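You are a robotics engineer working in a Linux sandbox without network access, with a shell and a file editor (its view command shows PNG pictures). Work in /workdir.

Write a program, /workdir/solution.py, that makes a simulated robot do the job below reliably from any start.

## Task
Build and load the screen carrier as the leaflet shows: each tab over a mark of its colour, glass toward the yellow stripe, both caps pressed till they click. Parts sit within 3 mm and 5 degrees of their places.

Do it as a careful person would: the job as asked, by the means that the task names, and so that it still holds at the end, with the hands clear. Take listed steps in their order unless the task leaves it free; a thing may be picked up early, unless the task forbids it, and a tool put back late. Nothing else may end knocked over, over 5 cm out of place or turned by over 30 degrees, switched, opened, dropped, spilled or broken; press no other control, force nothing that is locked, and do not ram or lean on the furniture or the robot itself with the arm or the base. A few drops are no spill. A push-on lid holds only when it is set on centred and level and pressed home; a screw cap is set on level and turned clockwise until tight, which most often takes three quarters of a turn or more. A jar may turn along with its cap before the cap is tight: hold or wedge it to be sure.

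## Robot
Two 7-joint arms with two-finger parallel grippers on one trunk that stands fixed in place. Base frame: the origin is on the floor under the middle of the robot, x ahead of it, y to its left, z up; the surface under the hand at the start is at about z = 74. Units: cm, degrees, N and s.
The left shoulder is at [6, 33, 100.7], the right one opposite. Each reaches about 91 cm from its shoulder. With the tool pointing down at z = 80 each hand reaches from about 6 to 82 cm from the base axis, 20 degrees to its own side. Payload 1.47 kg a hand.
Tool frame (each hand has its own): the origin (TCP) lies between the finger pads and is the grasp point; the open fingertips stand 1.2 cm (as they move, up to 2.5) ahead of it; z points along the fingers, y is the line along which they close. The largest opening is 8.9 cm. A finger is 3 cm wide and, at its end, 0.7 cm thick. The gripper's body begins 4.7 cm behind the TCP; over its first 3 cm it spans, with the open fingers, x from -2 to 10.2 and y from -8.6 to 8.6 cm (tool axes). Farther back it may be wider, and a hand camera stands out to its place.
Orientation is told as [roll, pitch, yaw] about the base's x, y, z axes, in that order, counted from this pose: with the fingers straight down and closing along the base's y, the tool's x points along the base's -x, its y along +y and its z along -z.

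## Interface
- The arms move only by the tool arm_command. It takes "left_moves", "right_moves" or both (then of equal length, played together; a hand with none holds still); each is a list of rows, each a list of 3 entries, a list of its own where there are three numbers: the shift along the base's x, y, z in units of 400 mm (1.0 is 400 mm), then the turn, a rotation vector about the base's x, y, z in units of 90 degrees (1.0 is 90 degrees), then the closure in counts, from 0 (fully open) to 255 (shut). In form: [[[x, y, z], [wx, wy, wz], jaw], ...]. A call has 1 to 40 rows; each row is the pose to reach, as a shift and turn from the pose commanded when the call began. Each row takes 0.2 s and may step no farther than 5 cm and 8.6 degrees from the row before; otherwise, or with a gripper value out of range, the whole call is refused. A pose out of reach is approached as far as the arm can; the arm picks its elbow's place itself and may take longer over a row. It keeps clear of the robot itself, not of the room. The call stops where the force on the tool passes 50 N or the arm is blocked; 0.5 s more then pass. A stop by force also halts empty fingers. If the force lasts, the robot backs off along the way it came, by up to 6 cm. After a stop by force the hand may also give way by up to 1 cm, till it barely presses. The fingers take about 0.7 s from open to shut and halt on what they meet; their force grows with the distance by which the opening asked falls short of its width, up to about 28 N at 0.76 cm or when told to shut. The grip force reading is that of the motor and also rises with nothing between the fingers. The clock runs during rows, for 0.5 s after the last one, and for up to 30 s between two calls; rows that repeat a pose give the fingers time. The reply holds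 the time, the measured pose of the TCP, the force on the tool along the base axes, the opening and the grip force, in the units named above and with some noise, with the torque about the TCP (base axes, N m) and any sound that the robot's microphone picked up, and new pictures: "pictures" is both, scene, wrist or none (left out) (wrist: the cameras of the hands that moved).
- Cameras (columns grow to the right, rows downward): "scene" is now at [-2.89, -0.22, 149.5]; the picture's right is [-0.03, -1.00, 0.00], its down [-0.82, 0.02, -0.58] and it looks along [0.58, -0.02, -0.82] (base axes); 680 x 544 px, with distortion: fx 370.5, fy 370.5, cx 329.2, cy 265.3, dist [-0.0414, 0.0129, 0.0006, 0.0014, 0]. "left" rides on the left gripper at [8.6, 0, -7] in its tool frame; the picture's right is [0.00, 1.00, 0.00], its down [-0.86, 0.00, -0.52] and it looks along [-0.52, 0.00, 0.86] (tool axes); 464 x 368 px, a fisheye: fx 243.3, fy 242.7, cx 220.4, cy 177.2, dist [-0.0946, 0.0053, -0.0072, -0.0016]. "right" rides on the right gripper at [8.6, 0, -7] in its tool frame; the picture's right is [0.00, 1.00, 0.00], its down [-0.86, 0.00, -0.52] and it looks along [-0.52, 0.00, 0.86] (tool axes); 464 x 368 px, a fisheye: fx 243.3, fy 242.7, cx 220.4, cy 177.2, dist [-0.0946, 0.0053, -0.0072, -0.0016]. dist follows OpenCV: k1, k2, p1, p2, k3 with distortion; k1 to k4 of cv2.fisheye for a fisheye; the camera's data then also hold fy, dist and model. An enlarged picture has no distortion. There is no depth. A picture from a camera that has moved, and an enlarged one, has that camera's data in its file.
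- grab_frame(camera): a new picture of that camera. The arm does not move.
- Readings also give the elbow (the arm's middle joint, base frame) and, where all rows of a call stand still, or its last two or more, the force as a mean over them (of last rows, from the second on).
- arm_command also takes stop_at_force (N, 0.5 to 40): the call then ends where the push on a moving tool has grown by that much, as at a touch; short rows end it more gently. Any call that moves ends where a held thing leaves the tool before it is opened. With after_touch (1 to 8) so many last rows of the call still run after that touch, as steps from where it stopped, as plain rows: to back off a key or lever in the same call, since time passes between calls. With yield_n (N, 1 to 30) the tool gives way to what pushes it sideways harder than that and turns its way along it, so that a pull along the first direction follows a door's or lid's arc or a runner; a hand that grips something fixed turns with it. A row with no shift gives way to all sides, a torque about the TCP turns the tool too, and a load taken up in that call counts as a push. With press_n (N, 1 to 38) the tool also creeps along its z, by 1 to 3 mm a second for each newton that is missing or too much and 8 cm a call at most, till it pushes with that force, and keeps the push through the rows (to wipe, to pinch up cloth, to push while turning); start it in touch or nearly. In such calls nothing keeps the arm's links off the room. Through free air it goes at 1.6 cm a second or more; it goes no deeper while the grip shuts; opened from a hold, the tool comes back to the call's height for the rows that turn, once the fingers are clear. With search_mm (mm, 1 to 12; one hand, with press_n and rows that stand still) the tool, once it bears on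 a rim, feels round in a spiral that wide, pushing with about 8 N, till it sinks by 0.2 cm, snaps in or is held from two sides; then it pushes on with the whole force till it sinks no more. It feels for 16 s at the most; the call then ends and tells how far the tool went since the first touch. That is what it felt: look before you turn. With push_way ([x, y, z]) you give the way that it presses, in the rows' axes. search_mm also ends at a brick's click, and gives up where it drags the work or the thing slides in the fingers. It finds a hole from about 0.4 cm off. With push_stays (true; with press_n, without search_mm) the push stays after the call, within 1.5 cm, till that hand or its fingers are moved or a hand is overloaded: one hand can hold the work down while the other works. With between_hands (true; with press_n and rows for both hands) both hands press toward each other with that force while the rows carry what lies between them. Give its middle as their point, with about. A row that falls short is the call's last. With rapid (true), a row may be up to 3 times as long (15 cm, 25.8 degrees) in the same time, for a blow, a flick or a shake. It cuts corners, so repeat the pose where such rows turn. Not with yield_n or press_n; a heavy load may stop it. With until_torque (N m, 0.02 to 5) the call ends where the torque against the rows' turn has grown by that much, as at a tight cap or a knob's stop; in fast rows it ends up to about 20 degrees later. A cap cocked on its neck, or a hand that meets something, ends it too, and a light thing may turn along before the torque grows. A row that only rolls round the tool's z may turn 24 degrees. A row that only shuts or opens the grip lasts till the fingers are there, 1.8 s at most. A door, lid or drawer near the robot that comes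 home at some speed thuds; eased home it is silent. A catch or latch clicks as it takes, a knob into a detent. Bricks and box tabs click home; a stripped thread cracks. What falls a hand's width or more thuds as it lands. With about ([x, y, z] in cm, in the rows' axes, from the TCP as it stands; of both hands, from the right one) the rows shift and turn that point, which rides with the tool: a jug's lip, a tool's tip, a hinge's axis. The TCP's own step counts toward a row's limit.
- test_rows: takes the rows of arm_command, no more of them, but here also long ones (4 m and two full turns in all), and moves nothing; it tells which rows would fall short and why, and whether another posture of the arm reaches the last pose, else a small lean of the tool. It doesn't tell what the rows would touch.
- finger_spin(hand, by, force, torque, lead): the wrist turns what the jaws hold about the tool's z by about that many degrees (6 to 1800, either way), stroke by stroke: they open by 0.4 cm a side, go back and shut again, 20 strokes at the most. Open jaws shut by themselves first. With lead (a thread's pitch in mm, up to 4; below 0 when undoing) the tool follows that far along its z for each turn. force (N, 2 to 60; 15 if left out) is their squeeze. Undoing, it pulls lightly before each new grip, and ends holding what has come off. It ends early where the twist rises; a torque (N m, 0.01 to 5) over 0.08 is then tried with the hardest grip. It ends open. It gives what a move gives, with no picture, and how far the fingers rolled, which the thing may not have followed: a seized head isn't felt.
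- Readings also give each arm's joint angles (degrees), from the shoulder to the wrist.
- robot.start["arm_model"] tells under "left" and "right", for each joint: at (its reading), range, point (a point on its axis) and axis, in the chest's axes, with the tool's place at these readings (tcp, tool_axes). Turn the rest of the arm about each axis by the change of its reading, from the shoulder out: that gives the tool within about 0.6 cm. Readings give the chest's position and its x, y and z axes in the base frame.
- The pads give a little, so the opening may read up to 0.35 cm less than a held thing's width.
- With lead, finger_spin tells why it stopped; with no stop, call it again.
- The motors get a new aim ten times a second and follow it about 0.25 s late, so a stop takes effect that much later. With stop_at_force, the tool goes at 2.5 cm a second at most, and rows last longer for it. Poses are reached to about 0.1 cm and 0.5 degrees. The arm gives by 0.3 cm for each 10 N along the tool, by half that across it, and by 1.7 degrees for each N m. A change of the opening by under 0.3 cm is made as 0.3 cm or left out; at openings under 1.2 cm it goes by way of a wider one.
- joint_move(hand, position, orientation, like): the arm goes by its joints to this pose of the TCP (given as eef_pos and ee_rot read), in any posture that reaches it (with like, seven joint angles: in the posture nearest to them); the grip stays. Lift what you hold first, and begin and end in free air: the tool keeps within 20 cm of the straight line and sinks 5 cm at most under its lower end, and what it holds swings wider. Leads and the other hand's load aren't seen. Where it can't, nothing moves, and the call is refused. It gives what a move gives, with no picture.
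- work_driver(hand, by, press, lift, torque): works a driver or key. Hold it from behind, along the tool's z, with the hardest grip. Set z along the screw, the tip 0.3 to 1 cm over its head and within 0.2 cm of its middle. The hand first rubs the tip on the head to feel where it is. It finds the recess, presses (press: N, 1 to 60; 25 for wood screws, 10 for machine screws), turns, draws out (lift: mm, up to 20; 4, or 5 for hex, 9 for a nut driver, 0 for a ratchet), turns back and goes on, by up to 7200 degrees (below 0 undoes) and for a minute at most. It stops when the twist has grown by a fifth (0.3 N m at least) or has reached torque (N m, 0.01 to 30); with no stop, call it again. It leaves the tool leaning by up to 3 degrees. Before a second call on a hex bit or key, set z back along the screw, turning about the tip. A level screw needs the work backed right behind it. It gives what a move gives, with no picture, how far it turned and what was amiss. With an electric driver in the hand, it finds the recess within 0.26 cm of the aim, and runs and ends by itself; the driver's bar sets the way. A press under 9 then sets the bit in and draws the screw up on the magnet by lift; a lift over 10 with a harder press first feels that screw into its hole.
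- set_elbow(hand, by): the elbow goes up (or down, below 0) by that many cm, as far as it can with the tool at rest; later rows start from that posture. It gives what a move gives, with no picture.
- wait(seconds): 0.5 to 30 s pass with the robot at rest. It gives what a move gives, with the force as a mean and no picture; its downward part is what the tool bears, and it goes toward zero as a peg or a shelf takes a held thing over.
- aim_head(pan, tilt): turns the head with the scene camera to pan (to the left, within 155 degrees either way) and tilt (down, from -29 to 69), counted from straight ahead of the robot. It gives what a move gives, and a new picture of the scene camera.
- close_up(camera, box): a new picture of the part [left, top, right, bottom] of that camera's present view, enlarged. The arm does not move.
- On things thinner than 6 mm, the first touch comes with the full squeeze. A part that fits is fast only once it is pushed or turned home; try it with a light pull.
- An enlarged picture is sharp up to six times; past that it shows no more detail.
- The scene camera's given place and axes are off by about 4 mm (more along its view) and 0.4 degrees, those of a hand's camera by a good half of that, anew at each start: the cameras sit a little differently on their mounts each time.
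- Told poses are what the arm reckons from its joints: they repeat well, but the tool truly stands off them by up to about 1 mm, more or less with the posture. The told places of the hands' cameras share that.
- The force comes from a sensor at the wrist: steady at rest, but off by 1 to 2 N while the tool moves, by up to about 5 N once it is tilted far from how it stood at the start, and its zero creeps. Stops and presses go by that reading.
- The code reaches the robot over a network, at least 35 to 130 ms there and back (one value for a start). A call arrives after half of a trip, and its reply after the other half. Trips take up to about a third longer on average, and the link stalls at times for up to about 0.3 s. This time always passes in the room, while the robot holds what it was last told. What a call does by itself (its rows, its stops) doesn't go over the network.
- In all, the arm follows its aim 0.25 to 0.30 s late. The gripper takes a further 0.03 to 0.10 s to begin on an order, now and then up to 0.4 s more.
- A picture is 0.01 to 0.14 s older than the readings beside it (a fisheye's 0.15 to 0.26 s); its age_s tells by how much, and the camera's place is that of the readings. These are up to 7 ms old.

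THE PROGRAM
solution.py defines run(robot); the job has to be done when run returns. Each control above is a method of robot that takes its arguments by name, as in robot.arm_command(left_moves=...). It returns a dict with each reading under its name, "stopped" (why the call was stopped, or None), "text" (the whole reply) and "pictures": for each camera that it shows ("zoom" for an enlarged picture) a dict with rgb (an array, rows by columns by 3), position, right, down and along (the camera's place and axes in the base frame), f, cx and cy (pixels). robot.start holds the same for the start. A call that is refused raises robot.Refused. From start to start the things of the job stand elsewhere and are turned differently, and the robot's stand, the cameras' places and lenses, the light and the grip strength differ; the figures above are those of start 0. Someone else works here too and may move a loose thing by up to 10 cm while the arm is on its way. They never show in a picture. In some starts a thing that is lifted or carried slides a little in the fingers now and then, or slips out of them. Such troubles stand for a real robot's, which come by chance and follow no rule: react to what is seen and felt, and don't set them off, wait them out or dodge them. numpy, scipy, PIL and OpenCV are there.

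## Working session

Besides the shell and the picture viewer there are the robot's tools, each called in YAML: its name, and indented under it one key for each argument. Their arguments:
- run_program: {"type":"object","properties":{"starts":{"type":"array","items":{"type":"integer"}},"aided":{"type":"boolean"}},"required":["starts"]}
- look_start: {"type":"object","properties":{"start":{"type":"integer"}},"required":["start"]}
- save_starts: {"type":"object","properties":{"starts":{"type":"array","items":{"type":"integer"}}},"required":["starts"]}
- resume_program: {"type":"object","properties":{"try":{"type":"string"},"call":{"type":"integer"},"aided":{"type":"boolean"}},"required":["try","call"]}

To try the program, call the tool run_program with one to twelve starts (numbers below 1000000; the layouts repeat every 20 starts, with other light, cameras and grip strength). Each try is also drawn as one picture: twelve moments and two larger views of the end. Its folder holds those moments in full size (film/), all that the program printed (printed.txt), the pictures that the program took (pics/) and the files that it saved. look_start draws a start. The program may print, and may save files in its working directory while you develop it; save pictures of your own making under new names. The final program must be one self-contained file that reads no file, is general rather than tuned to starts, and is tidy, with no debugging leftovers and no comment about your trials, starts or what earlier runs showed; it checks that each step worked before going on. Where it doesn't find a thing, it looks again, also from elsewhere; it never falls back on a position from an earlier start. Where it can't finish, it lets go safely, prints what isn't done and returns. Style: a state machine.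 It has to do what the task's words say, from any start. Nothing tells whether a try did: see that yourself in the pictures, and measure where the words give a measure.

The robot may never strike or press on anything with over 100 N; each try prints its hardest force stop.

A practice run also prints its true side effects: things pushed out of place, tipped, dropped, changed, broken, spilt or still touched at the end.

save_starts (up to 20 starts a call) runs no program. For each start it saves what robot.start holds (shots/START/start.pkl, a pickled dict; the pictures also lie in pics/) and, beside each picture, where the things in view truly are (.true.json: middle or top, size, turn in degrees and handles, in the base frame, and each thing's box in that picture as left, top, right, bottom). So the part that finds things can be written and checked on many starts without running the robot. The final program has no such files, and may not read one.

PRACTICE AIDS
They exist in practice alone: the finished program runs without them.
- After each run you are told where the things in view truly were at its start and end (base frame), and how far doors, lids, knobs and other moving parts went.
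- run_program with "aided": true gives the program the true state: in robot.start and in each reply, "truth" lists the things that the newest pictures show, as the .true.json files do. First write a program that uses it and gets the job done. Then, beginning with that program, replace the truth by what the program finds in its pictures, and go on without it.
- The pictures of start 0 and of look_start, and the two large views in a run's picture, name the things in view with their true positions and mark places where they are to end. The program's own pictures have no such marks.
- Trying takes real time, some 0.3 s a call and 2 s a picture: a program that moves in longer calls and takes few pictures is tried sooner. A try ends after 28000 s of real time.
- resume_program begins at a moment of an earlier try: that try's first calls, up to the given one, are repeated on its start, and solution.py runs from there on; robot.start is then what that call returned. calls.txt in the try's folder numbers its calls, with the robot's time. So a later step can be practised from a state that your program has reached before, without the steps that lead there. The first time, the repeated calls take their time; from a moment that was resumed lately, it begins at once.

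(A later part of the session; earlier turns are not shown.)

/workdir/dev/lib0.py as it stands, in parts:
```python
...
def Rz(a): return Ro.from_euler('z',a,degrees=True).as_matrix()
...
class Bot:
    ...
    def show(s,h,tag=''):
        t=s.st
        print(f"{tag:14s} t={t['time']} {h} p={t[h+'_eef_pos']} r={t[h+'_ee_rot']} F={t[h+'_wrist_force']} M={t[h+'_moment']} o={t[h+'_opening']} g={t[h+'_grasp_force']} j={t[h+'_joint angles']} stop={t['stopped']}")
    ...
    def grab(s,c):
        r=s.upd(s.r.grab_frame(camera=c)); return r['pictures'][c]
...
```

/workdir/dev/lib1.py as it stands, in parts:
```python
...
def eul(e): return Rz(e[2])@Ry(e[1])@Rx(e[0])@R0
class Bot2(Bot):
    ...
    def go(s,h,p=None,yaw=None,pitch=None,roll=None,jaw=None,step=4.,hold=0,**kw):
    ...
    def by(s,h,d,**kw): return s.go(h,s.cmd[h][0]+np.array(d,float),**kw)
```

```bash
cd /workdir; cat runs/009*/printed.txt | cut -c1-700 | head -48
```

```text
{'left': (array([ 45.17,  10.  , 103.83]), array([0., 0., 0.])), 'right': (array([ 39.87, -23.46, 108.3 ]), array([  0. ,   0. , 360.1]))}
               t=5.8 right p=[39.97, -49.97, 105.0] r=[-0.2, -0.3, 179.7] F=[0.4, 0.2, -0.1] M=[-0.03, 0.06, 0.0] o=8.89 g=0.0 j=[21.7, -25.9, -39.2, 121.9, -16.2, 79.5, -11.1] stop=None
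above          t=11.1 left p=[53.06, 0.91, 76.69] r=[-0.4, 0.0, 97.1] F=[-1.5, 1.0, 4.2] M=[0.04, -0.19, 0.04] o=6.8 g=0.0 j=[32.6, 34.3, 1.9, 104.4, -2.0, 41.0, -47.1] stop=None
push           t=12.9 left p=[55.5, 1.27, 76.68] r=[-0.1, 0.0, 97.1] F=[-0.8, 0.1, 2.5] M=[-0.01, -0.08, -0.01] o=6.93 g=0.2 j=[31.0, 37.4, 1.9, 99.0, -1.8, 43.6, -49.1] stop=None
push           t=14.7 left p=[58.0, 1.56, 76.66] r=[-0.1, 0.0, 97.1] F=[-1.6, -1.1, 2.4] M=[0.06, -0.13, -0.02] o=6.93 g=0.1 j=[29.6, 40.7, 1.9, 93.1, -1.8, 46.1, -50.7] stop=None
[{'name': 'carrier base', 'centre': [69.0, 2.7, 74.8], 'size': [21.0, 22.8, 1.6], 'yaw': -83.0, 'tilt': 0, 'foot_top_z': [74.0, 75.6]}]
[0, 0, -0.3]   t=17.8 left p=[56.98, 1.63, 91.28] r=[0.0, -0.1, 97.1] F=[0.0, 0.6, 0.1] M=[-0.08, -0.01, 0.0] o=6.8 g=0.1 j=[29.0, 27.5, 3.3, 89.0, -1.7, 63.6, -50.2] stop=None
     err [-0.02  0.03 -0.02] [ 0.  -0.1  0.1]
[0.05, 0, -0.3] t=18.5 left p=[57.12, 1.61, 91.0] r=[0.0, 0.0, 97.1] F=[0.1, 0.1, 0.2] M=[-0.01, 0.02, -0.01] o=6.8 g=0.0 j=[29.0, 27.9, 3.3, 88.9, -1.8, 63.3, -50.2] stop=None
     err [0.07 0.01 0.  ] [0.  0.  0.1]
[0, 0.05, -0.3] t=19.3 left p=[57.11, 1.59, 90.74] r=[0.0, 0.0, 97.1] F=[0.0, -0.2, 0.0] M=[0.02, 0.0, 0.0] o=6.8 g=0.1 j=[29.0, 28.0, 3.3, 89.2, -1.8, 62.9, -50.2] stop=None
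     err [ 0.06 -0.06  0.04] [0.  0.  0.1]
[0, 0, -0.5]   t=20.1 left p=[57.02, 1.62, 90.18] r=[0.0, -0.1, 97.1] F=[0.3, -0.1, -0.7] M=[0.02, 0.06, -0.02] o=6.8 g=0.1 j=[29.0, 28.1, 3.3, 89.8, -1.8, 62.1, -50.2] stop=None
     err [-0.03 -0.03 -0.02] [ 0.  -0.1  0.1]
[0, 0, -1]     t=20.8 left p=[57.11, 1.6, 89.25] r=[-0.1, 0.0, 97.1] F=[0.2, -0.2, 0.9] M=[0.02, 0.03, 0.0] o=6.8 g=0.1 j=[28.9, 28.7, 3.3, 90.5, -1.9, 60.7, -50.1] stop=None
     err [ 0.06 -0.05  0.05] [-0.1  0.   0.1]
[0, 0, -2]     t=21.8 left p=[57.04, 1.62, 87.18] r=[0.0, 0.0, 97.1] F=[-0.4, 0.2, 0.2] M=[-0.04, -0.07, -0.01] o=6.8 g=0.0 j=[28.8, 30.0, 3.4, 92.1, -2.0, 58.0, -50.0] stop=None
     err [-0.01 -0.03 -0.02] [0.  0.  0.1]
[0, 0, 3]      t=22.7 left p=[57.11, 1.65, 90.25] r=[-0.1, 0.0, 97.1] F=[-0.1, 0.0, 0.0] M=[-0.01, -0.01, 0.0] o=6.8 g=0.1 j=[28.6, 28.2, 3.6, 89.7, -2.0, 62.1, -50.1] stop=None
     err [ 0.06 -0.    0.05] [-0.1  0.   0.1]
[3, 3, 0]      t=23.7 left p=[60.06, 4.65, 90.11] r=[0.1, 0.0, 97.1] F=[-0.3, 0.0, -0.4] M=[0.0, -0.04, -0.01] o=6.8 g=0.1 j=[25.4, 30.5, 2.9, 86.2, -1.6, 63.4, -54.3] stop=None
     err [ 0.01  0.   -0.09] [0.1 0.  0.1]
[0, 0, -0.3]   t=24.4 left p=[60.09, 4.66, 89.87] r=[0.0, 0.0, 97.1] F=[-0.2, 0.0, 0.4] M=[-0.01, -0.02, -0.01] o=6.8 g=0.1 j=[25.4, 30.7, 2.9, 86.4, -1.7, 63.0, -54.2] stop=None
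     err [ 0.04  0.01 -0.03] [0.  0.  0.1]
     err [ 0.03  0.02 -0.03] [ 0.  -0.1 -0.1]
     err [ 0.04 -0.01  0.01] [ 0.   0.  -0.3]
     err [ 0.04 -0.01  0.03] [ 0.  -0.1 -0.2]
grip           t=37.2 right p=[62.29, -23.83, 80.98] r=[0.0, 0.0, 98.0] F=[0.0, 0.1, 0.0] M=[0.0, 0.0, 0.0] o=0.29 g=24.5 j=[23.0, 30.9, -15.6, 103.1, 10.9, 47.4, 84.1] stop=None
drag           t=38.8 right p=[61.64, -23.88, 81.25] r=[-1.0, 0.0, 98.0] F=[5.7, 0.5, 0.4] M=[0.07, -0.27, -0.02] o=0.29 g=24.7 j=[23.5, 29.0, -15.8, 106.0, 10.7, 45.5, 84.2] stop=None
drag           t=40.4 right p=[60.69, -24.03, 81.22] r=[-1.0, 0.0, 98.1] F=[5.8, 0.8, 0.1] M=[-0.01, -0.2, 0.01] o=0.29 g=24.5 j=[24.0, 27.4, -16.0, 108.5, 10.4, 44.5, 84.3] stop=None
drag           t=42.0 right p=[59.63, -24.15, 81.26] r=[-0.9, -0.1, 98.0] F=[5.7, 0.9, 0.3] M=[0.0, -0.23, 0.01] o=0.29 g=24.6 j=[24.3, 25.7, -16.2, 111.2, 10.1, 43.5, 84.4] stop=None
drag           t=43.5 right p=[58.61, -24.29, 81.22] r=[-0.9, -0.1, 98.0] F=[5.5, 0.7, 0.0] M=[0.02, -0.23, -0.01] o=0.29 g=24.6 j=[24.8, 24.0, -16.4, 113.8, 9.8, 42.5, 84.6] stop=None
[('green-tabbed screen', [70.3, -22.7, 78.9], -82.0, 0), ('green-tabbed screen', [61.7, -23.9, 78.9], -82.0, 0), ('green-tabbed screen', [76.1, -21.9, 78.9], 98.0, 0), ('purple-tabbed screen', [58.7, -24.4, 79.0], -82.0, 0), ('purple-tabbed screen', [67.5, -23.1, 79.0], 98.0, 0), ('red-tabbed screen', [64.2, -23.5, 79.1], -82.0, 4), ('red-tabbed screen', [72.8, -22.3, 79.1], -82.0, 5), ('slotted screen holder', [67.4, -23.1, 75.1], -82.0, 0)]
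reach 74       t=49.2 right p=[74.0, -33.0, 90.0] r=[0.0, -0.1, 98.0] F=[0.0, 0.0, 0.0] M=[0.0, 0.0, 0.0] o=1.67 g=0.1 j=[9.0, 49.2, -17.0, 57.1, 13.3, 75.4, 76.3] stop=None
reach 76       t=50.4 right p=[75.99, -33.04, 90.02] r=[0.0, -0.1, 98.0] F=[0.0, 0.1, -0.1] M=[-0.01, 0.0, -0.01] o=1.67 g=0.0 j=[6.2, 57.5, -16.1, 42.0, 13.8, 81.8, 77.4] stop=None
reach 77       t=51.6 right p=[77.0, -33.06, 90.03] r=[-0.1, -0.1, 98.0] F=[0.0, 0.0, -0.2] M=[0.01, 0.01, 0.0] o=1.67 g=0.1 j=[3.2, 67.9, -16.3, 22.8, 15.2, 90.1, 79.0] stop=None
reach 77.5     t=52.4 right p=[76.95, -33.11, 89.92] r=[-0.1, 0.0, 97.9] F=[0.1, -0.2, -0.1] M=[0.01, 0.02, 0.0] o=1.67 g=0.0 j=[2.8, 65.2, -11.6, 27.4, 10.6, 87.7, 79.5] stop=None
reach 78       t=53.2 right p=[77.05, -33.0, 90.01] r=[-0.2, -0.1, 98.0] F=[0.0, 0.1, 0.2] M=[-0.03, 0.0, 0.01] o=1.67 g=0.1 j=[2.3, 67.1, -11.2, 23.9, 10.4, 89.3, 79.8] stop=None
reach 78.5     t=54.0 right p=[77.02, -33.01, 89.96] r=[-0.1, -0.1, 98.0] F=[0.1, 0.2, -0.3] M=[-0.04, 0.02, 0.0] o=1.67 g=0.1 j=[2.3, 67.2, -11.2, 23.8, 10.4, 89.3, 79.8] stop=None
reach 79       t=54.8 right p=[77.02, -33.01, 89.96] r=[-0.1, -0.1, 98.0] F=[0.1, -0.1, -0.2] M=[0.01, 0.02, 0.0] o=1.67 g=0.0 j=[2.3, 67.2, -11.2, 23.8, 10.4, 89.3, 79.8] stop=None
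```

```bash
cd /workdir; ls runs/009*/film; python -c "
from PIL import Image
import glob
f=sorted(glob.glob('runs/009_start10/film/*.png'))
ims=[Image.open(x) for x in f[2:4]]
print(ims[0].size)
W=Image.new('RGB',(1600,800))
for i,im in enumerate(ims): W.paste(im.crop((230,170,430,370)).resize((800,800),Image.LANCZOS),(800*i,0))
W.save('view/a.png')"
```

```text
00_0s.png
01_6s.png
02_11s.png
03_17s.png
04_23s.png
05_30s.png
06_30s.png
07_36s.png
08_42s.png
09_48s.png
10_53s.png
11_57s.png
(640, 400)
```

View /workdir/view/a.png

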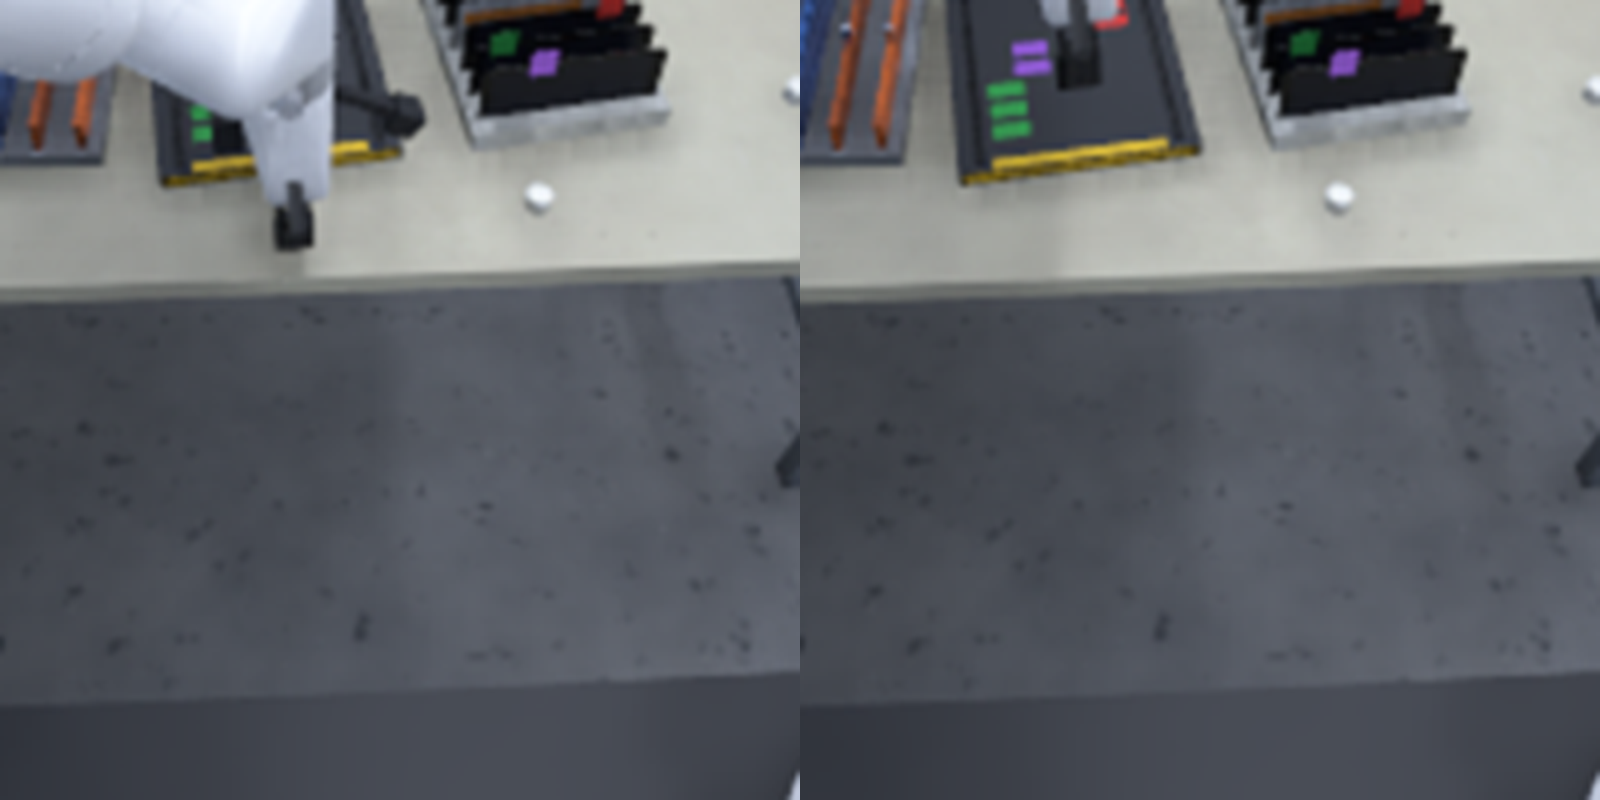

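```bash
cd /workdir; cat > dev/e7.py <<'E'
def run(robot):
    b=Bot2(robot)
    h='left'
    b.go('right',[40,-50,105],180,0,0); b.show('right')
    t=[t for t in robot.start['truth'] if 'base' in t['name']][0]
    c=np.array(t['centre']); u=Rz(7)[:,0]
    R=eul([0,30,187]); print(R)
    corner=c+u*(11.4+2.2); corner[2]=74.35
    p=corner-R@[-1.5,0,1.9]
    b.go(h,[60,10,100],187,0,0,jaw=60)
    b.go(h,p+[-3,0,10],187,30,0,hold=1); b.show(h,'above')
    b.go(h,p+[0,0,3],hold=1); b.show(h,'above')
    b.go(h,p,step=1,stop_at_force=5,hold=1); b.show(h,'down')
    for k in range(6):
        b.by(h,-2*u,step=.5,stop_at_force=25); b.show(h,'pull')
        if b.st['stopped']: break
    b.by(h,u*1); b.by(h,[0,0,12]); b.grab('scene')
    print([t for t in b.st['truth'] if 'base' in t['name']])
    b.go(h,[45,40,105],180,0)
E
cat dev/lib0.py dev/lib1.py dev/e7.py > solution.py
```

```text
(no output)
```

run_program:
  starts: [10]
  aided: true

```text
start 10: the program ran to its end; ended at 32 s after 17 calls; force stops 0; side effects: none; picture: runs/010_start10/film.png
truly, at the start (base frame, cm): carrier base middle [68.7, 2.7, 74.8], turned -83.0 degrees; ribbed side panel middle [70.4, 29.5, 77.8], turned -91.0 degrees; notched cross rail middle [70.2, 22.2, 77.3], turned -1.0 degrees; ribbed side panel middle [70.3, 25.7, 77.8], turned -91.0 degrees; notched cross rail middle [70.2, 18.4, 77.3], turned -1.0 degrees; keeper bar middle [64.6, 41.9, 74.5], turned 95.0 degrees; green-tabbed screen middle [73.8, -22.2, 78.9], turned -82.0 degrees; green-tabbed screen middle [65.2, -23.4, 78.9], turned -82.0 degrees; green-tabbed screen middle [79.6, -21.4, 78.9], turned 98.0 degrees; purple-tabbed screen middle [62.3, -23.8, 79.0], turned -82.0 degrees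; purple-tabbed screen middle [70.9, -22.6, 79.0], turned 98.0 degrees; red-tabbed screen middle [68.1, -23.0, 79.1], turned -82.0 degrees; red-tabbed screen middle [76.7, -21.8, 79.1], turned -82.0 degrees; locking cap middle [53.1, -20.0, 74.8], turned -131.0 degrees; locking cap middle [64.2, -45.6, 74.8], turned 26.0 degrees; slotted panel holder middle [70.3, 24.1, 74.7], turned -91.0 degrees
truly, at the end (base frame, cm): carrier base middle [59.4, 1.4, 74.8], turned -83.0 degrees; ribbed side panel middle [70.4, 29.5, 77.8], turned -91.0 degrees; notched cross rail middle [70.2, 22.2, 77.3], turned -1.0 degrees; ribbed side panel middle [70.3, 25.7, 77.8], turned -91.0 degrees; notched cross rail middle [70.2, 18.4, 77.3], turned -1.0 degrees; keeper bar middle [64.6, 41.9, 74.5], turned 95.0 degrees; green-tabbed screen middle [73.8, -22.2, 78.9], turned -82.0 degrees; green-tabbed screen middle [65.2, -23.4, 78.9], turned -82.0 degrees; green-tabbed screen middle [79.6, -21.4, 78.9], turned 98.0 degrees; purple-tabbed screen middle [62.3, -23.8, 79.0], turned -82.0 degrees; purple-tabbed screen middle [70.9, -22.6, 79.0], turned 98.0 degrees; red-tabbed screen middle [68.1, -23.0, 79.1], turned -82.0 degrees; red-tabbed screen middle [76.7, -21.8, 79.1], turned -82.0 degrees; locking cap middle [53.1, -20.0, 74.8], turned -131.0 degrees; locking cap middle [64.2, -45.6, 74.8], turned 26.0 degrees; slotted panel holder middle [70.3, 24.1, 74.7], turned -91.0 degrees
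               t=5.8 right p=[40.02, -50.06, 104.94] r=[-0.2, -0.2, -179.9] F=[0.3, 0.1, -0.1] M=[-0.02, 0.05, 0.0] o=8.89 g=0.0 j=[21.4, -25.7, -39.2, 121.8, -16.0, 79.3, -11.9] stop=None
[[ 0.85957018  0.12186934  0.49627308]
 [ 0.10554195 -0.99254615  0.06093467]
 [ 0.5         0.         -0.8660254 ]]
above          t=14.0 left p=[79.51, 4.33, 86.78] r=[0.1, 29.9, -172.8] F=[0.0, 0.1, 0.2] M=[-0.02, 0.05, 0.02] o=6.8 g=0.1 j=[32.1, 56.4, -14.0, 59.8, -7.1, 39.5, 38.5] stop=None
above          t=15.3 left p=[82.59, 4.47, 79.61] r=[0.1, 29.8, -172.8] F=[-0.8, 0.2, 0.4] M=[-0.03, -0.02, 0.01] o=6.8 g=0.1 j=[28.1, 73.8, -12.9, 39.2, -5.8, 42.4, 37.9] stop=None
down           t=17.3 left p=[82.61, 4.33, 76.78] r=[0.1, 29.9, -172.8] F=[-0.1, -0.1, 0.2] M=[0.0, 0.05, 0.04] o=6.8 g=0.0 j=[27.8, 78.0, -13.0, 36.2, -5.8, 41.2, 38.6] stop=None
pull           t=18.6 left p=[80.73, 4.23, 76.95] r=[0.1, 30.2, -172.9] F=[2.8, 1.7, 1.1] M=[-0.02, -0.01, -0.01] o=6.8 g=0.1 j=[30.8, 69.3, -14.1, 52.7, -6.9, 33.6, 40.7] stop=None
pull           t=20.0 left p=[78.91, 4.01, 77.18] r=[0.2, 30.4, -172.8] F=[4.1, 1.4, 2.5] M=[-0.01, 0.04, -0.05] o=6.8 g=0.2 j=[33.2, 64.1, -15.3, 62.4, -7.6, 29.4, 42.5] stop=None
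pull           t=21.4 left p=[76.97, 3.74, 77.33] r=[0.3, 30.6, -172.8] F=[5.5, 0.7, 4.5] M=[-0.02, -0.04, 0.03] o=6.8 g=0.3 j=[36.8, 60.3, -18.1, 70.3, -5.8, 25.9, 42.8] stop=None
pull           t=22.7 left p=[75.14, 3.57, 77.45] r=[0.4, 30.8, -172.5] F=[6.8, 1.2, 5.4] M=[-0.01, -0.09, 0.08] o=6.8 g=0.1 j=[39.3, 56.9, -19.4, 77.1, -6.4, 22.9, 44.7] stop=None
pull           t=24.1 left p=[73.16, 3.33, 77.53] r=[0.4, 30.8, -172.6] F=[7.6, 1.1, 5.8] M=[-0.04, -0.04, -0.02] o=6.8 g=0.1 j=[42.0, 53.8, -20.7, 83.2, -7.1, 20.4, 46.4] stop=None
pull           t=25.5 left p=[71.27, 3.07, 77.62] r=[0.5, 30.9, -172.6] F=[8.4, 1.0, 5.6] M=[-0.04, -0.14, 0.01] o=6.8 g=0.5 j=[44.7, 51.2, -22.2, 88.6, -7.7, 18.3, 48.2] stop=None
[{'name': 'carrier base', 'centre': [59.4, 1.4, 74.8], 'size': [21.0, 22.8, 1.6], 'yaw': -83.0, 'tilt': 0, 'foot_top_z': [74.0, 75.6]}]
```

```bash
mkdir -p /workdir/src; cd /workdir; cat > src/a_geometry.py <<'E'
"""Builds and loads the screen carrier: panels, rails, screens, keeper bar, caps.

Lengths are in cm and angles in degrees. A pose is a 4 x 4 matrix in the robot's base frame.
A part's own frame has x along the part, y across it and its origin in the middle of its top.
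The carrier's frame lies on the table under the base's middle, with x away from the stripe.
"""
import itertools
from dataclasses import dataclass, field

import cv2
import numpy as np
from scipy import ndimage
from scipy.spatial.transform import Rotation

TABLE = 74.0
DOWN = np.diag([-1.0, 1.0, -1.0, 1.0])


class Trouble(Exception):
    """A step did not work, and the job cannot go on from here."""


# ---------------------------------------------------------------- poses

def frame(x=0.0, y=0.0, z=0.0, yaw=0.0, pitch=0.0, roll=0.0):
    pose = np.eye(4)
    pose[:3, :3] = Rotation.from_euler("xyz", [roll, pitch, yaw], degrees=True).as_matrix()
    pose[:3, 3] = x, y, z
    return pose


def unframe(pose):
    """The six numbers from which frame() makes this pose."""
    roll, pitch, yaw = Rotation.from_matrix(pose[:3, :3]).as_euler("xyz", degrees=True)
    return np.array([*pose[:3, 3], yaw, pitch, roll])


def inverse(pose):
    return np.linalg.inv(pose)


def carry(pose, points):
    return np.asarray(points, float) @ pose[:3, :3].T + pose[:3, 3]


def shifted(pose, by):
    return frame(*by) @ pose


def raised(pose, height):
    return shifted(pose, (0.0, 0.0, height))


def heading(pose):
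    return np.degrees(np.arctan2(pose[1, 0], pose[0, 0]))


def unit(vector):
    vector = np.asarray(vector, float)
    return vector / np.maximum(np.linalg.norm(vector, axis=-1, keepdims=True), 1e-9)


def wrap(angle):
    return (angle + 180.0) % 360.0 - 180.0


def direction(angle):
    return np.array([np.cos(np.radians(angle)), np.sin(np.radians(angle)), 0.0])


def bearing(vector):
    return np.degrees(np.arctan2(vector[1], vector[0]))


E
cat > src/d_arm.py <<'E'
# ---------------------------------------------------------------- arms

SHOULDERS = {"left": np.array([6.0, 33.0, 100.7]), "right": np.array([6.0, -33.0, 100.7])}
UPPER_ARM, FOREARM, FOREARM_BEND = 29.77, 35.11, np.radians(12.75)
WRIST_BACK, WRIST_ASIDE = 24.7, 7.6
STRETCH = 64.2
FULL_OPENING = 8.89
FINGERTIP = 2.5
CLEAR_HEIGHT = TABLE + 12.6


def posture(hand, tool):
    """With the elbow up: shoulder-to-wrist distance, wrist bend, and wrist roll (0 to 360)."""
    shoulder, along = SHOULDERS[hand], tool[:3, 2]
    forearm = unit((tool[:3, 3] - shoulder) * (1, 1, 0))
    for _ in range(4):
        aside = unit(forearm - along * (forearm @ along))
        span = tool[:3, 3] - WRIST_BACK * along - WRIST_ASIDE * aside - shoulder
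        stretch = np.linalg.norm(span)
        cosine = (stretch ** 2 + FOREARM ** 2 - UPPER_ARM ** 2) / (2 * stretch * FOREARM)
        slope = np.arcsin(span[2] / stretch) - np.arccos(np.clip(cosine, -1, 1)) - FOREARM_BEND
        forearm = np.cos(slope) * unit(span * (1, 1, 0)) + (0, 0, np.sin(slope))
    bend = np.degrees(np.arccos(np.clip(forearm @ along, -1, 1)))
    roll = np.degrees(np.arctan2(np.cross(aside, tool[:3, 0]) @ along, -aside @ tool[:3, 0]))
    return stretch, bend, roll % 360.0


def strain(hand, tools):
    """How awkward these tool poses are for the arm; infinite if one is out of its reach."""
    total = 0.0
    for tool in tools:
        stretch, bend, roll = posture(hand, tool)
        room = min(roll, 360.0 - roll)
        if stretch > STRETCH or bend < 18.0 or room < 10.0:
            return np.inf
        total += (max(0.0, stretch - 63.0) + max(0.0, 30.0 - bend) / 6
                  + (max(0.0, 45.0 - room) / 15) ** 2)
    return total / len(tools)


def within_reach(hand, tool, limit=STRETCH):
    """The pose, drawn level toward the shoulder until the arm reaches it."""
    for _ in range(8):
        excess = posture(hand, tool)[0] - limit
        if excess <= 0:
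            break
        tool = shifted(tool, unit((SHOULDERS[hand] - tool[:3, 3]) * (1, 1, 0)) * (excess + 0.02))
    return tool


class Arm:
    """One arm with its gripper. It keeps track of the pose that was last commanded."""

    def __init__(self, link, hand):
        self.link, self.hand = link, hand
        self.jaw = 0
        self.aim = self.pose

    def reading(self, name):
        return self.link.readings[f"{self.hand}_{name}"]

    @property
    def pose(self):
        roll, pitch, yaw = self.reading("ee_rot")
        return frame(*self.reading("eef_pos"), yaw, pitch, roll) @ DOWN

    @property
    def opening(self):
        return self.reading("opening")

    @property
    def force(self):
        return np.array(self.reading("wrist_force"))

    def unwound(self, tool, roll):
        """The pose's six numbers, with the yaw counted the way that the wrist can turn."""
        numbers = unframe(tool @ DOWN)
        guide = bearing(tool[:3, 3] - SHOULDERS[self.hand]) + roll
        numbers[3] = guide + wrap(numbers[3] - guide)
        return numbers

    def steps(self, waypoints, pace):
        last_joint = self.reading("joint angles")[6]
        here = self.unwound(self.aim, 180 + (last_joint if self.hand == "left" else -last_joint))
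        poses = []
        for tool in waypoints:
            there = unframe(tool @ DOWN)
            there[3] = here[3] + wrap(there[3] - here[3])
            if abs(there[3] - here[3]) > 3.0:
                there = self.unwound(tool, posture(self.hand, tool)[2])
            change = there - here
            count = int(max(1, np.ceil(np.linalg.norm(change[:3]) / pace),
                            np.ceil(np.abs(change[3:]).sum() / 8.0)))
            poses += [frame(*(here + change * k / count)) @ DOWN for k in range(1, count + 1)]
            here = there
        return poses

    def play(self, poses, **options):
        """Sends the poses as rows. Returns why the arm stopped, or None."""
        while poses:
            rows = []
            for tool in poses[:40]:
                turn = Rotation.from_matrix(tool[:3, :3] @ self.aim[:3, :3].T).as_rotvec(degrees=True)
                if np.linalg.norm(turn) > 170.0:
                    break
                shift = tool[:3, 3] - self.aim[:3, 3]
                rows.append([(shift / 40.0).tolist(), (turn / 90.0).tolist(), self.jaw])
            start, end = self.aim, poses[len(rows) - 1]
            poses = poses[len(rows):]
            stopped = self.link.call("arm_command", **{f"{self.hand}_moves": rows}, **options)["stopped"]
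            self.aim = end
            if stopped and "row's line" in stopped:
                line = unit(end[:3, 3] - start[:3, 3])
                self.aim = shifted(end, line * ((self.pose[:3, 3] - end[:3, 3]) @ line))
            elif stopped or "press_n" in options:
                self.aim = self.pose
            if stopped:
                return stopped
        return None

    def set_jaw(self, opening):
        self.jaw = int(round(255 * (1 - min(opening, FULL_OPENING) / FULL_OPENING)))

    def grip(self, opening, by=(0.0, 0.0, 0.0)):
        """Sets the opening (0 squeezes), with a small shift of the tool if asked."""
        self.set_jaw(opening)
        self.play([shifted(self.aim, by)] * 2)

    def move(self, *waypoints, pace=3.0, rest=1, **options):
        poses = self.steps(waypoints, pace)
        return self.play(poses + poses[-1:] * rest, **options)

    def feel(self, tool, force, pace=0.5):
        """Moves slowly to the pose. Tells whether it met that force on the way."""
        return self.move(tool, pace=pace, rest=0, stop_at_force=force) is not None

    def error(self, tool):
        """Distance and angle from the measured pose to this one."""
        turn = Rotation.from_matrix(tool[:3, :3] @ self.pose[:3, :3].T).magnitude()
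        return np.linalg.norm(tool[:3, 3] - self.pose[:3, 3]), np.degrees(turn)

    def settle(self, tool, within=0.06, tries=3):
        """Trims the pose in free air until the readings agree with it."""
        for _ in range(tries):
            distance, angle = self.error(tool)
            if distance <= within and angle <= 0.25:
                break
            self.move(tool @ inverse(self.pose) @ self.aim, pace=1.0, rest=0)

    def travel(self, tool, hang=FINGERTIP, opening=None):
        """Goes up, over everything on the table and down to the pose.

        hang is how far the fingers or their load reach below the tool point.
        """
        if opening is not None:
            self.set_jaw(opening)
        height = CLEAR_HEIGHT + hang
        for attempt in range(3):
            distance, angle = self.error(tool)
            if np.linalg.norm((tool - self.pose)[:2, 3]) < 1.5 and angle < 5.0:
                way = [tool]
            else:
                way = [raised(end, max(0.0, height - end[2, 3])) for end in (self.aim, tool)] + [tool]
                way = [within_reach(self.hand, way[0]), within_reach(self.hand, way[1]), tool]
            poses = self.steps(way, 3.0)
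            poses = [within_reach(self.hand, pose, STRETCH + 0.3) if pose[2, 3] > height - 0.01 else pose
                     for pose in poses]
            stopped = self.play(poses + poses[-1:])
            distance, angle = self.error(tool)
            if distance < 0.3 and angle < 0.8:
                return
            self.aim = self.pose
            if stopped and attempt and "force" not in stopped:
                self.unwind(within_reach(self.hand, raised(tool, max(0.0, height + 5 - tool[2, 3]))))
        raise Trouble(f"the {self.hand} arm does not get to where it is needed")

    def unwind(self, tool):
        """Takes a fresh posture at this pose, going by the joints."""
        self.move(within_reach(self.hand, raised(self.aim, max(0.0, tool[2, 3] - self.aim[2, 3]))))
        x, y, z, yaw, pitch, roll = unframe(tool @ DOWN).tolist()
        side = 1.0 if self.hand == "left" else -1.0
        _, bend, wrist = posture(self.hand, tool)
        like = [-side * bearing(tool[:3, 3] - SHOULDERS[self.hand]), 20.0, 0.0, 100.0, 0.0, bend,
                side * (wrist - 180.0)]
        try:
            self.link.call("joint_move", hand=self.hand, position=[x, y, z],
                           orientation=[roll, pitch, yaw], like=[float(v) for v in like])
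        except self.link.robot.Refused:
            pass
        self.aim = self.pose

    def park(self):
        side = np.sign(SHOULDERS[self.hand][1])
        self.travel(frame(36.0, 57.0 * side, 102.0, 180.0 + 40.0 * side) @ DOWN)


class Link:
    """The connection to the robot, with its newest readings."""

    def __init__(self, robot):
        self.robot = robot
        self.readings = dict(robot.start)

    def call(self, control, **arguments):
        reply = getattr(self.robot, control)(**arguments)
        self.readings.update(reply)
        return reply


E
cat > dev/t_post.py <<'E'
exec(open('src/a_geometry.py').read()); exec(open('src/d_arm.py').read())
import re,glob
for f in ['runs/004_start0','runs/005_start0','runs/007_start0','runs/010_start10']:
    for l in open(f+'/printed.txt'):
        m=re.search(r'(left|right) p=(\[.*?\]) r=(\[.*?\]).* j=(\[.*?\])',l)
        if m and ('view' in l or 'pull' in l or 'show' in l):
            h=m[1];p,r,j=map(eval,m.groups()[1:])
            s,b,ro=posture(h,frame(*p,r[2],r[1],r[0])@DOWN)
            print(h,p,r,'stretch %.1f bend %.0f (j6 %.0f) roll %.0f (%.0f)'%(s,b,j[5],ro,180+j[6]*(1 if h=='left' else -1)),j[:3])
E
python dev/t_post.py
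```

```text
left [45.99, 20.6, 92.51] [0.0, 30.8, 89.8] stretch 36.0 bend 56 (j6 55) roll 70 (71) [15.5, -7.7, -11.7]
left [46.04, 3.82, 93.01] [0.0, 0.1, 90.1] stretch 45.2 bend 58 (j6 58) roll 126 (127) [28.1, 7.0, 8.3]
left [49.08, -1.34, 89.63] [0.0, 30.8, 97.1] stretch 41.8 bend 34 (j6 32) roll 94 (97) [20.5, 10.5, 13.2]
left [46.05, 7.86, 87.23] [0.3, -24.8, 89.8] stretch 47.8 bend 71 (j6 71) roll 140 (141) [36.8, 19.1, 4.2]
right [44.96, -3.54, 100.75] [-0.2, -58.6, 90.0] stretch 37.2 bend 59 (j6 134) roll 117 (108) [-87.8, -82.2, 66.9]
left [45.01, 8.01, 99.98] [-0.3, 0.0, -0.1] stretch 45.5 bend 68 (j6 68) roll 32 (32) [27.5, -2.5, 4.9]
left [44.69, 5.21, 99.83] [0.5, -0.2, 86.5] stretch 46.8 bend 69 (j6 69) roll 122 (122) [27.9, 0.6, 7.7]
left [48.02, 7.92, 100.03] [0.0, -0.2, 0.1] stretch 47.7 bend 69 (j6 69) roll 31 (31) [25.4, 2.5, 5.6]
left [45.01, 5.04, 100.0] [-0.2, 0.3, 87.9] stretch 46.8 bend 68 (j6 68) roll 123 (124) [28.0, 0.6, 7.6]
left [44.96, 8.03, 99.98] [0.0, 0.1, -0.3] stretch 45.5 bend 68 (j6 68) roll 32 (32) [14.7, -2.5, 17.6]
left [45.06, 8.0, 99.93] [-50.0, 0.2, 0.2] stretch 37.1 bend 59 (j6 38) roll 339 (5) [90.9, -34.5, -68.2]
left [45.01, -1.39, 100.76] [-0.1, -58.9, -89.7] stretch 38.7 bend 53 (j6 54) roll 245 (245) [7.4, -4.2, 17.0]
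right [49.34, -24.84, 95.54] [-0.2, 30.9, 88.8] stretch 45.0 bend 76 (j6 71) roll 53 (65) [-83.4, -16.4, 102.2]
right [49.37, -32.24, 88.59] [-0.2, 30.9, 88.7] stretch 40.2 bend 62 (j6 54) roll 54 (69) [-92.8, -19.1, 103.9]
right [49.39, -28.38, 95.02] [-0.3, -0.1, 178.6] stretch 40.8 bend 60 (j6 60) roll 173 (176) [-26.6, -6.0, 31.7]
right [45.0, -12.98, 100.93] [-0.2, 0.0, -180.0] stretch 43.9 bend 69 (j6 70) roll 153 (158) [-15.6, -9.8, 40.0]
right [45.03, -13.09, 100.91] [-0.1, 0.1, 179.8] stretch 43.9 bend 69 (j6 70) roll 153 (159) [-20.1, -10.6, 43.9]
right [45.01, -13.01, 101.02] [-0.2, 0.2, -179.9] stretch 43.9 bend 69 (j6 70) roll 153 (163) [-32.6, -13.9, 54.6]
right [45.01, -7.97, 99.03] [0.0, 0.1, 88.7] stretch 45.1 bend 67 (j6 67) roll 56 (60) [-35.8, -5.1, 66.6]
right [45.06, -7.97, 97.94] [2.4, -69.9, 87.2] stretch 35.2 bend 71 (j6 73) roll 132 (132) [-26.6, -2.8, 32.4]
left [80.73, 4.23, 76.95] [0.1, 30.2, -172.9] stretch 62.9 bend 36 (j6 34) roll 229 (221) [30.8, 69.3, -14.1]
left [78.91, 4.01, 77.18] [0.2, 30.4, -172.8] stretch 61.3 bend 32 (j6 29) roll 233 (222) [33.2, 64.1, -15.3]
left [76.97, 3.74, 77.33] [0.3, 30.6, -172.8] stretch 59.8 bend 29 (j6 26) roll 238 (223) [36.8, 60.3, -18.1]
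left [75.14, 3.57, 77.45] [0.4, 30.8, -172.5] stretch 58.3 bend 27 (j6 23) roll 242 (225) [39.3, 56.9, -19.4]
left [73.16, 3.33, 77.53] [0.4, 30.8, -172.6] stretch 56.8 bend 26 (j6 20) roll 247 (226) [42.0, 53.8, -20.7]
left [71.27, 3.07, 77.62] [0.5, 30.9, -172.6] stretch 55.5 bend 24 (j6 18) roll 251 (228) [44.7, 51.2, -22.2]
```

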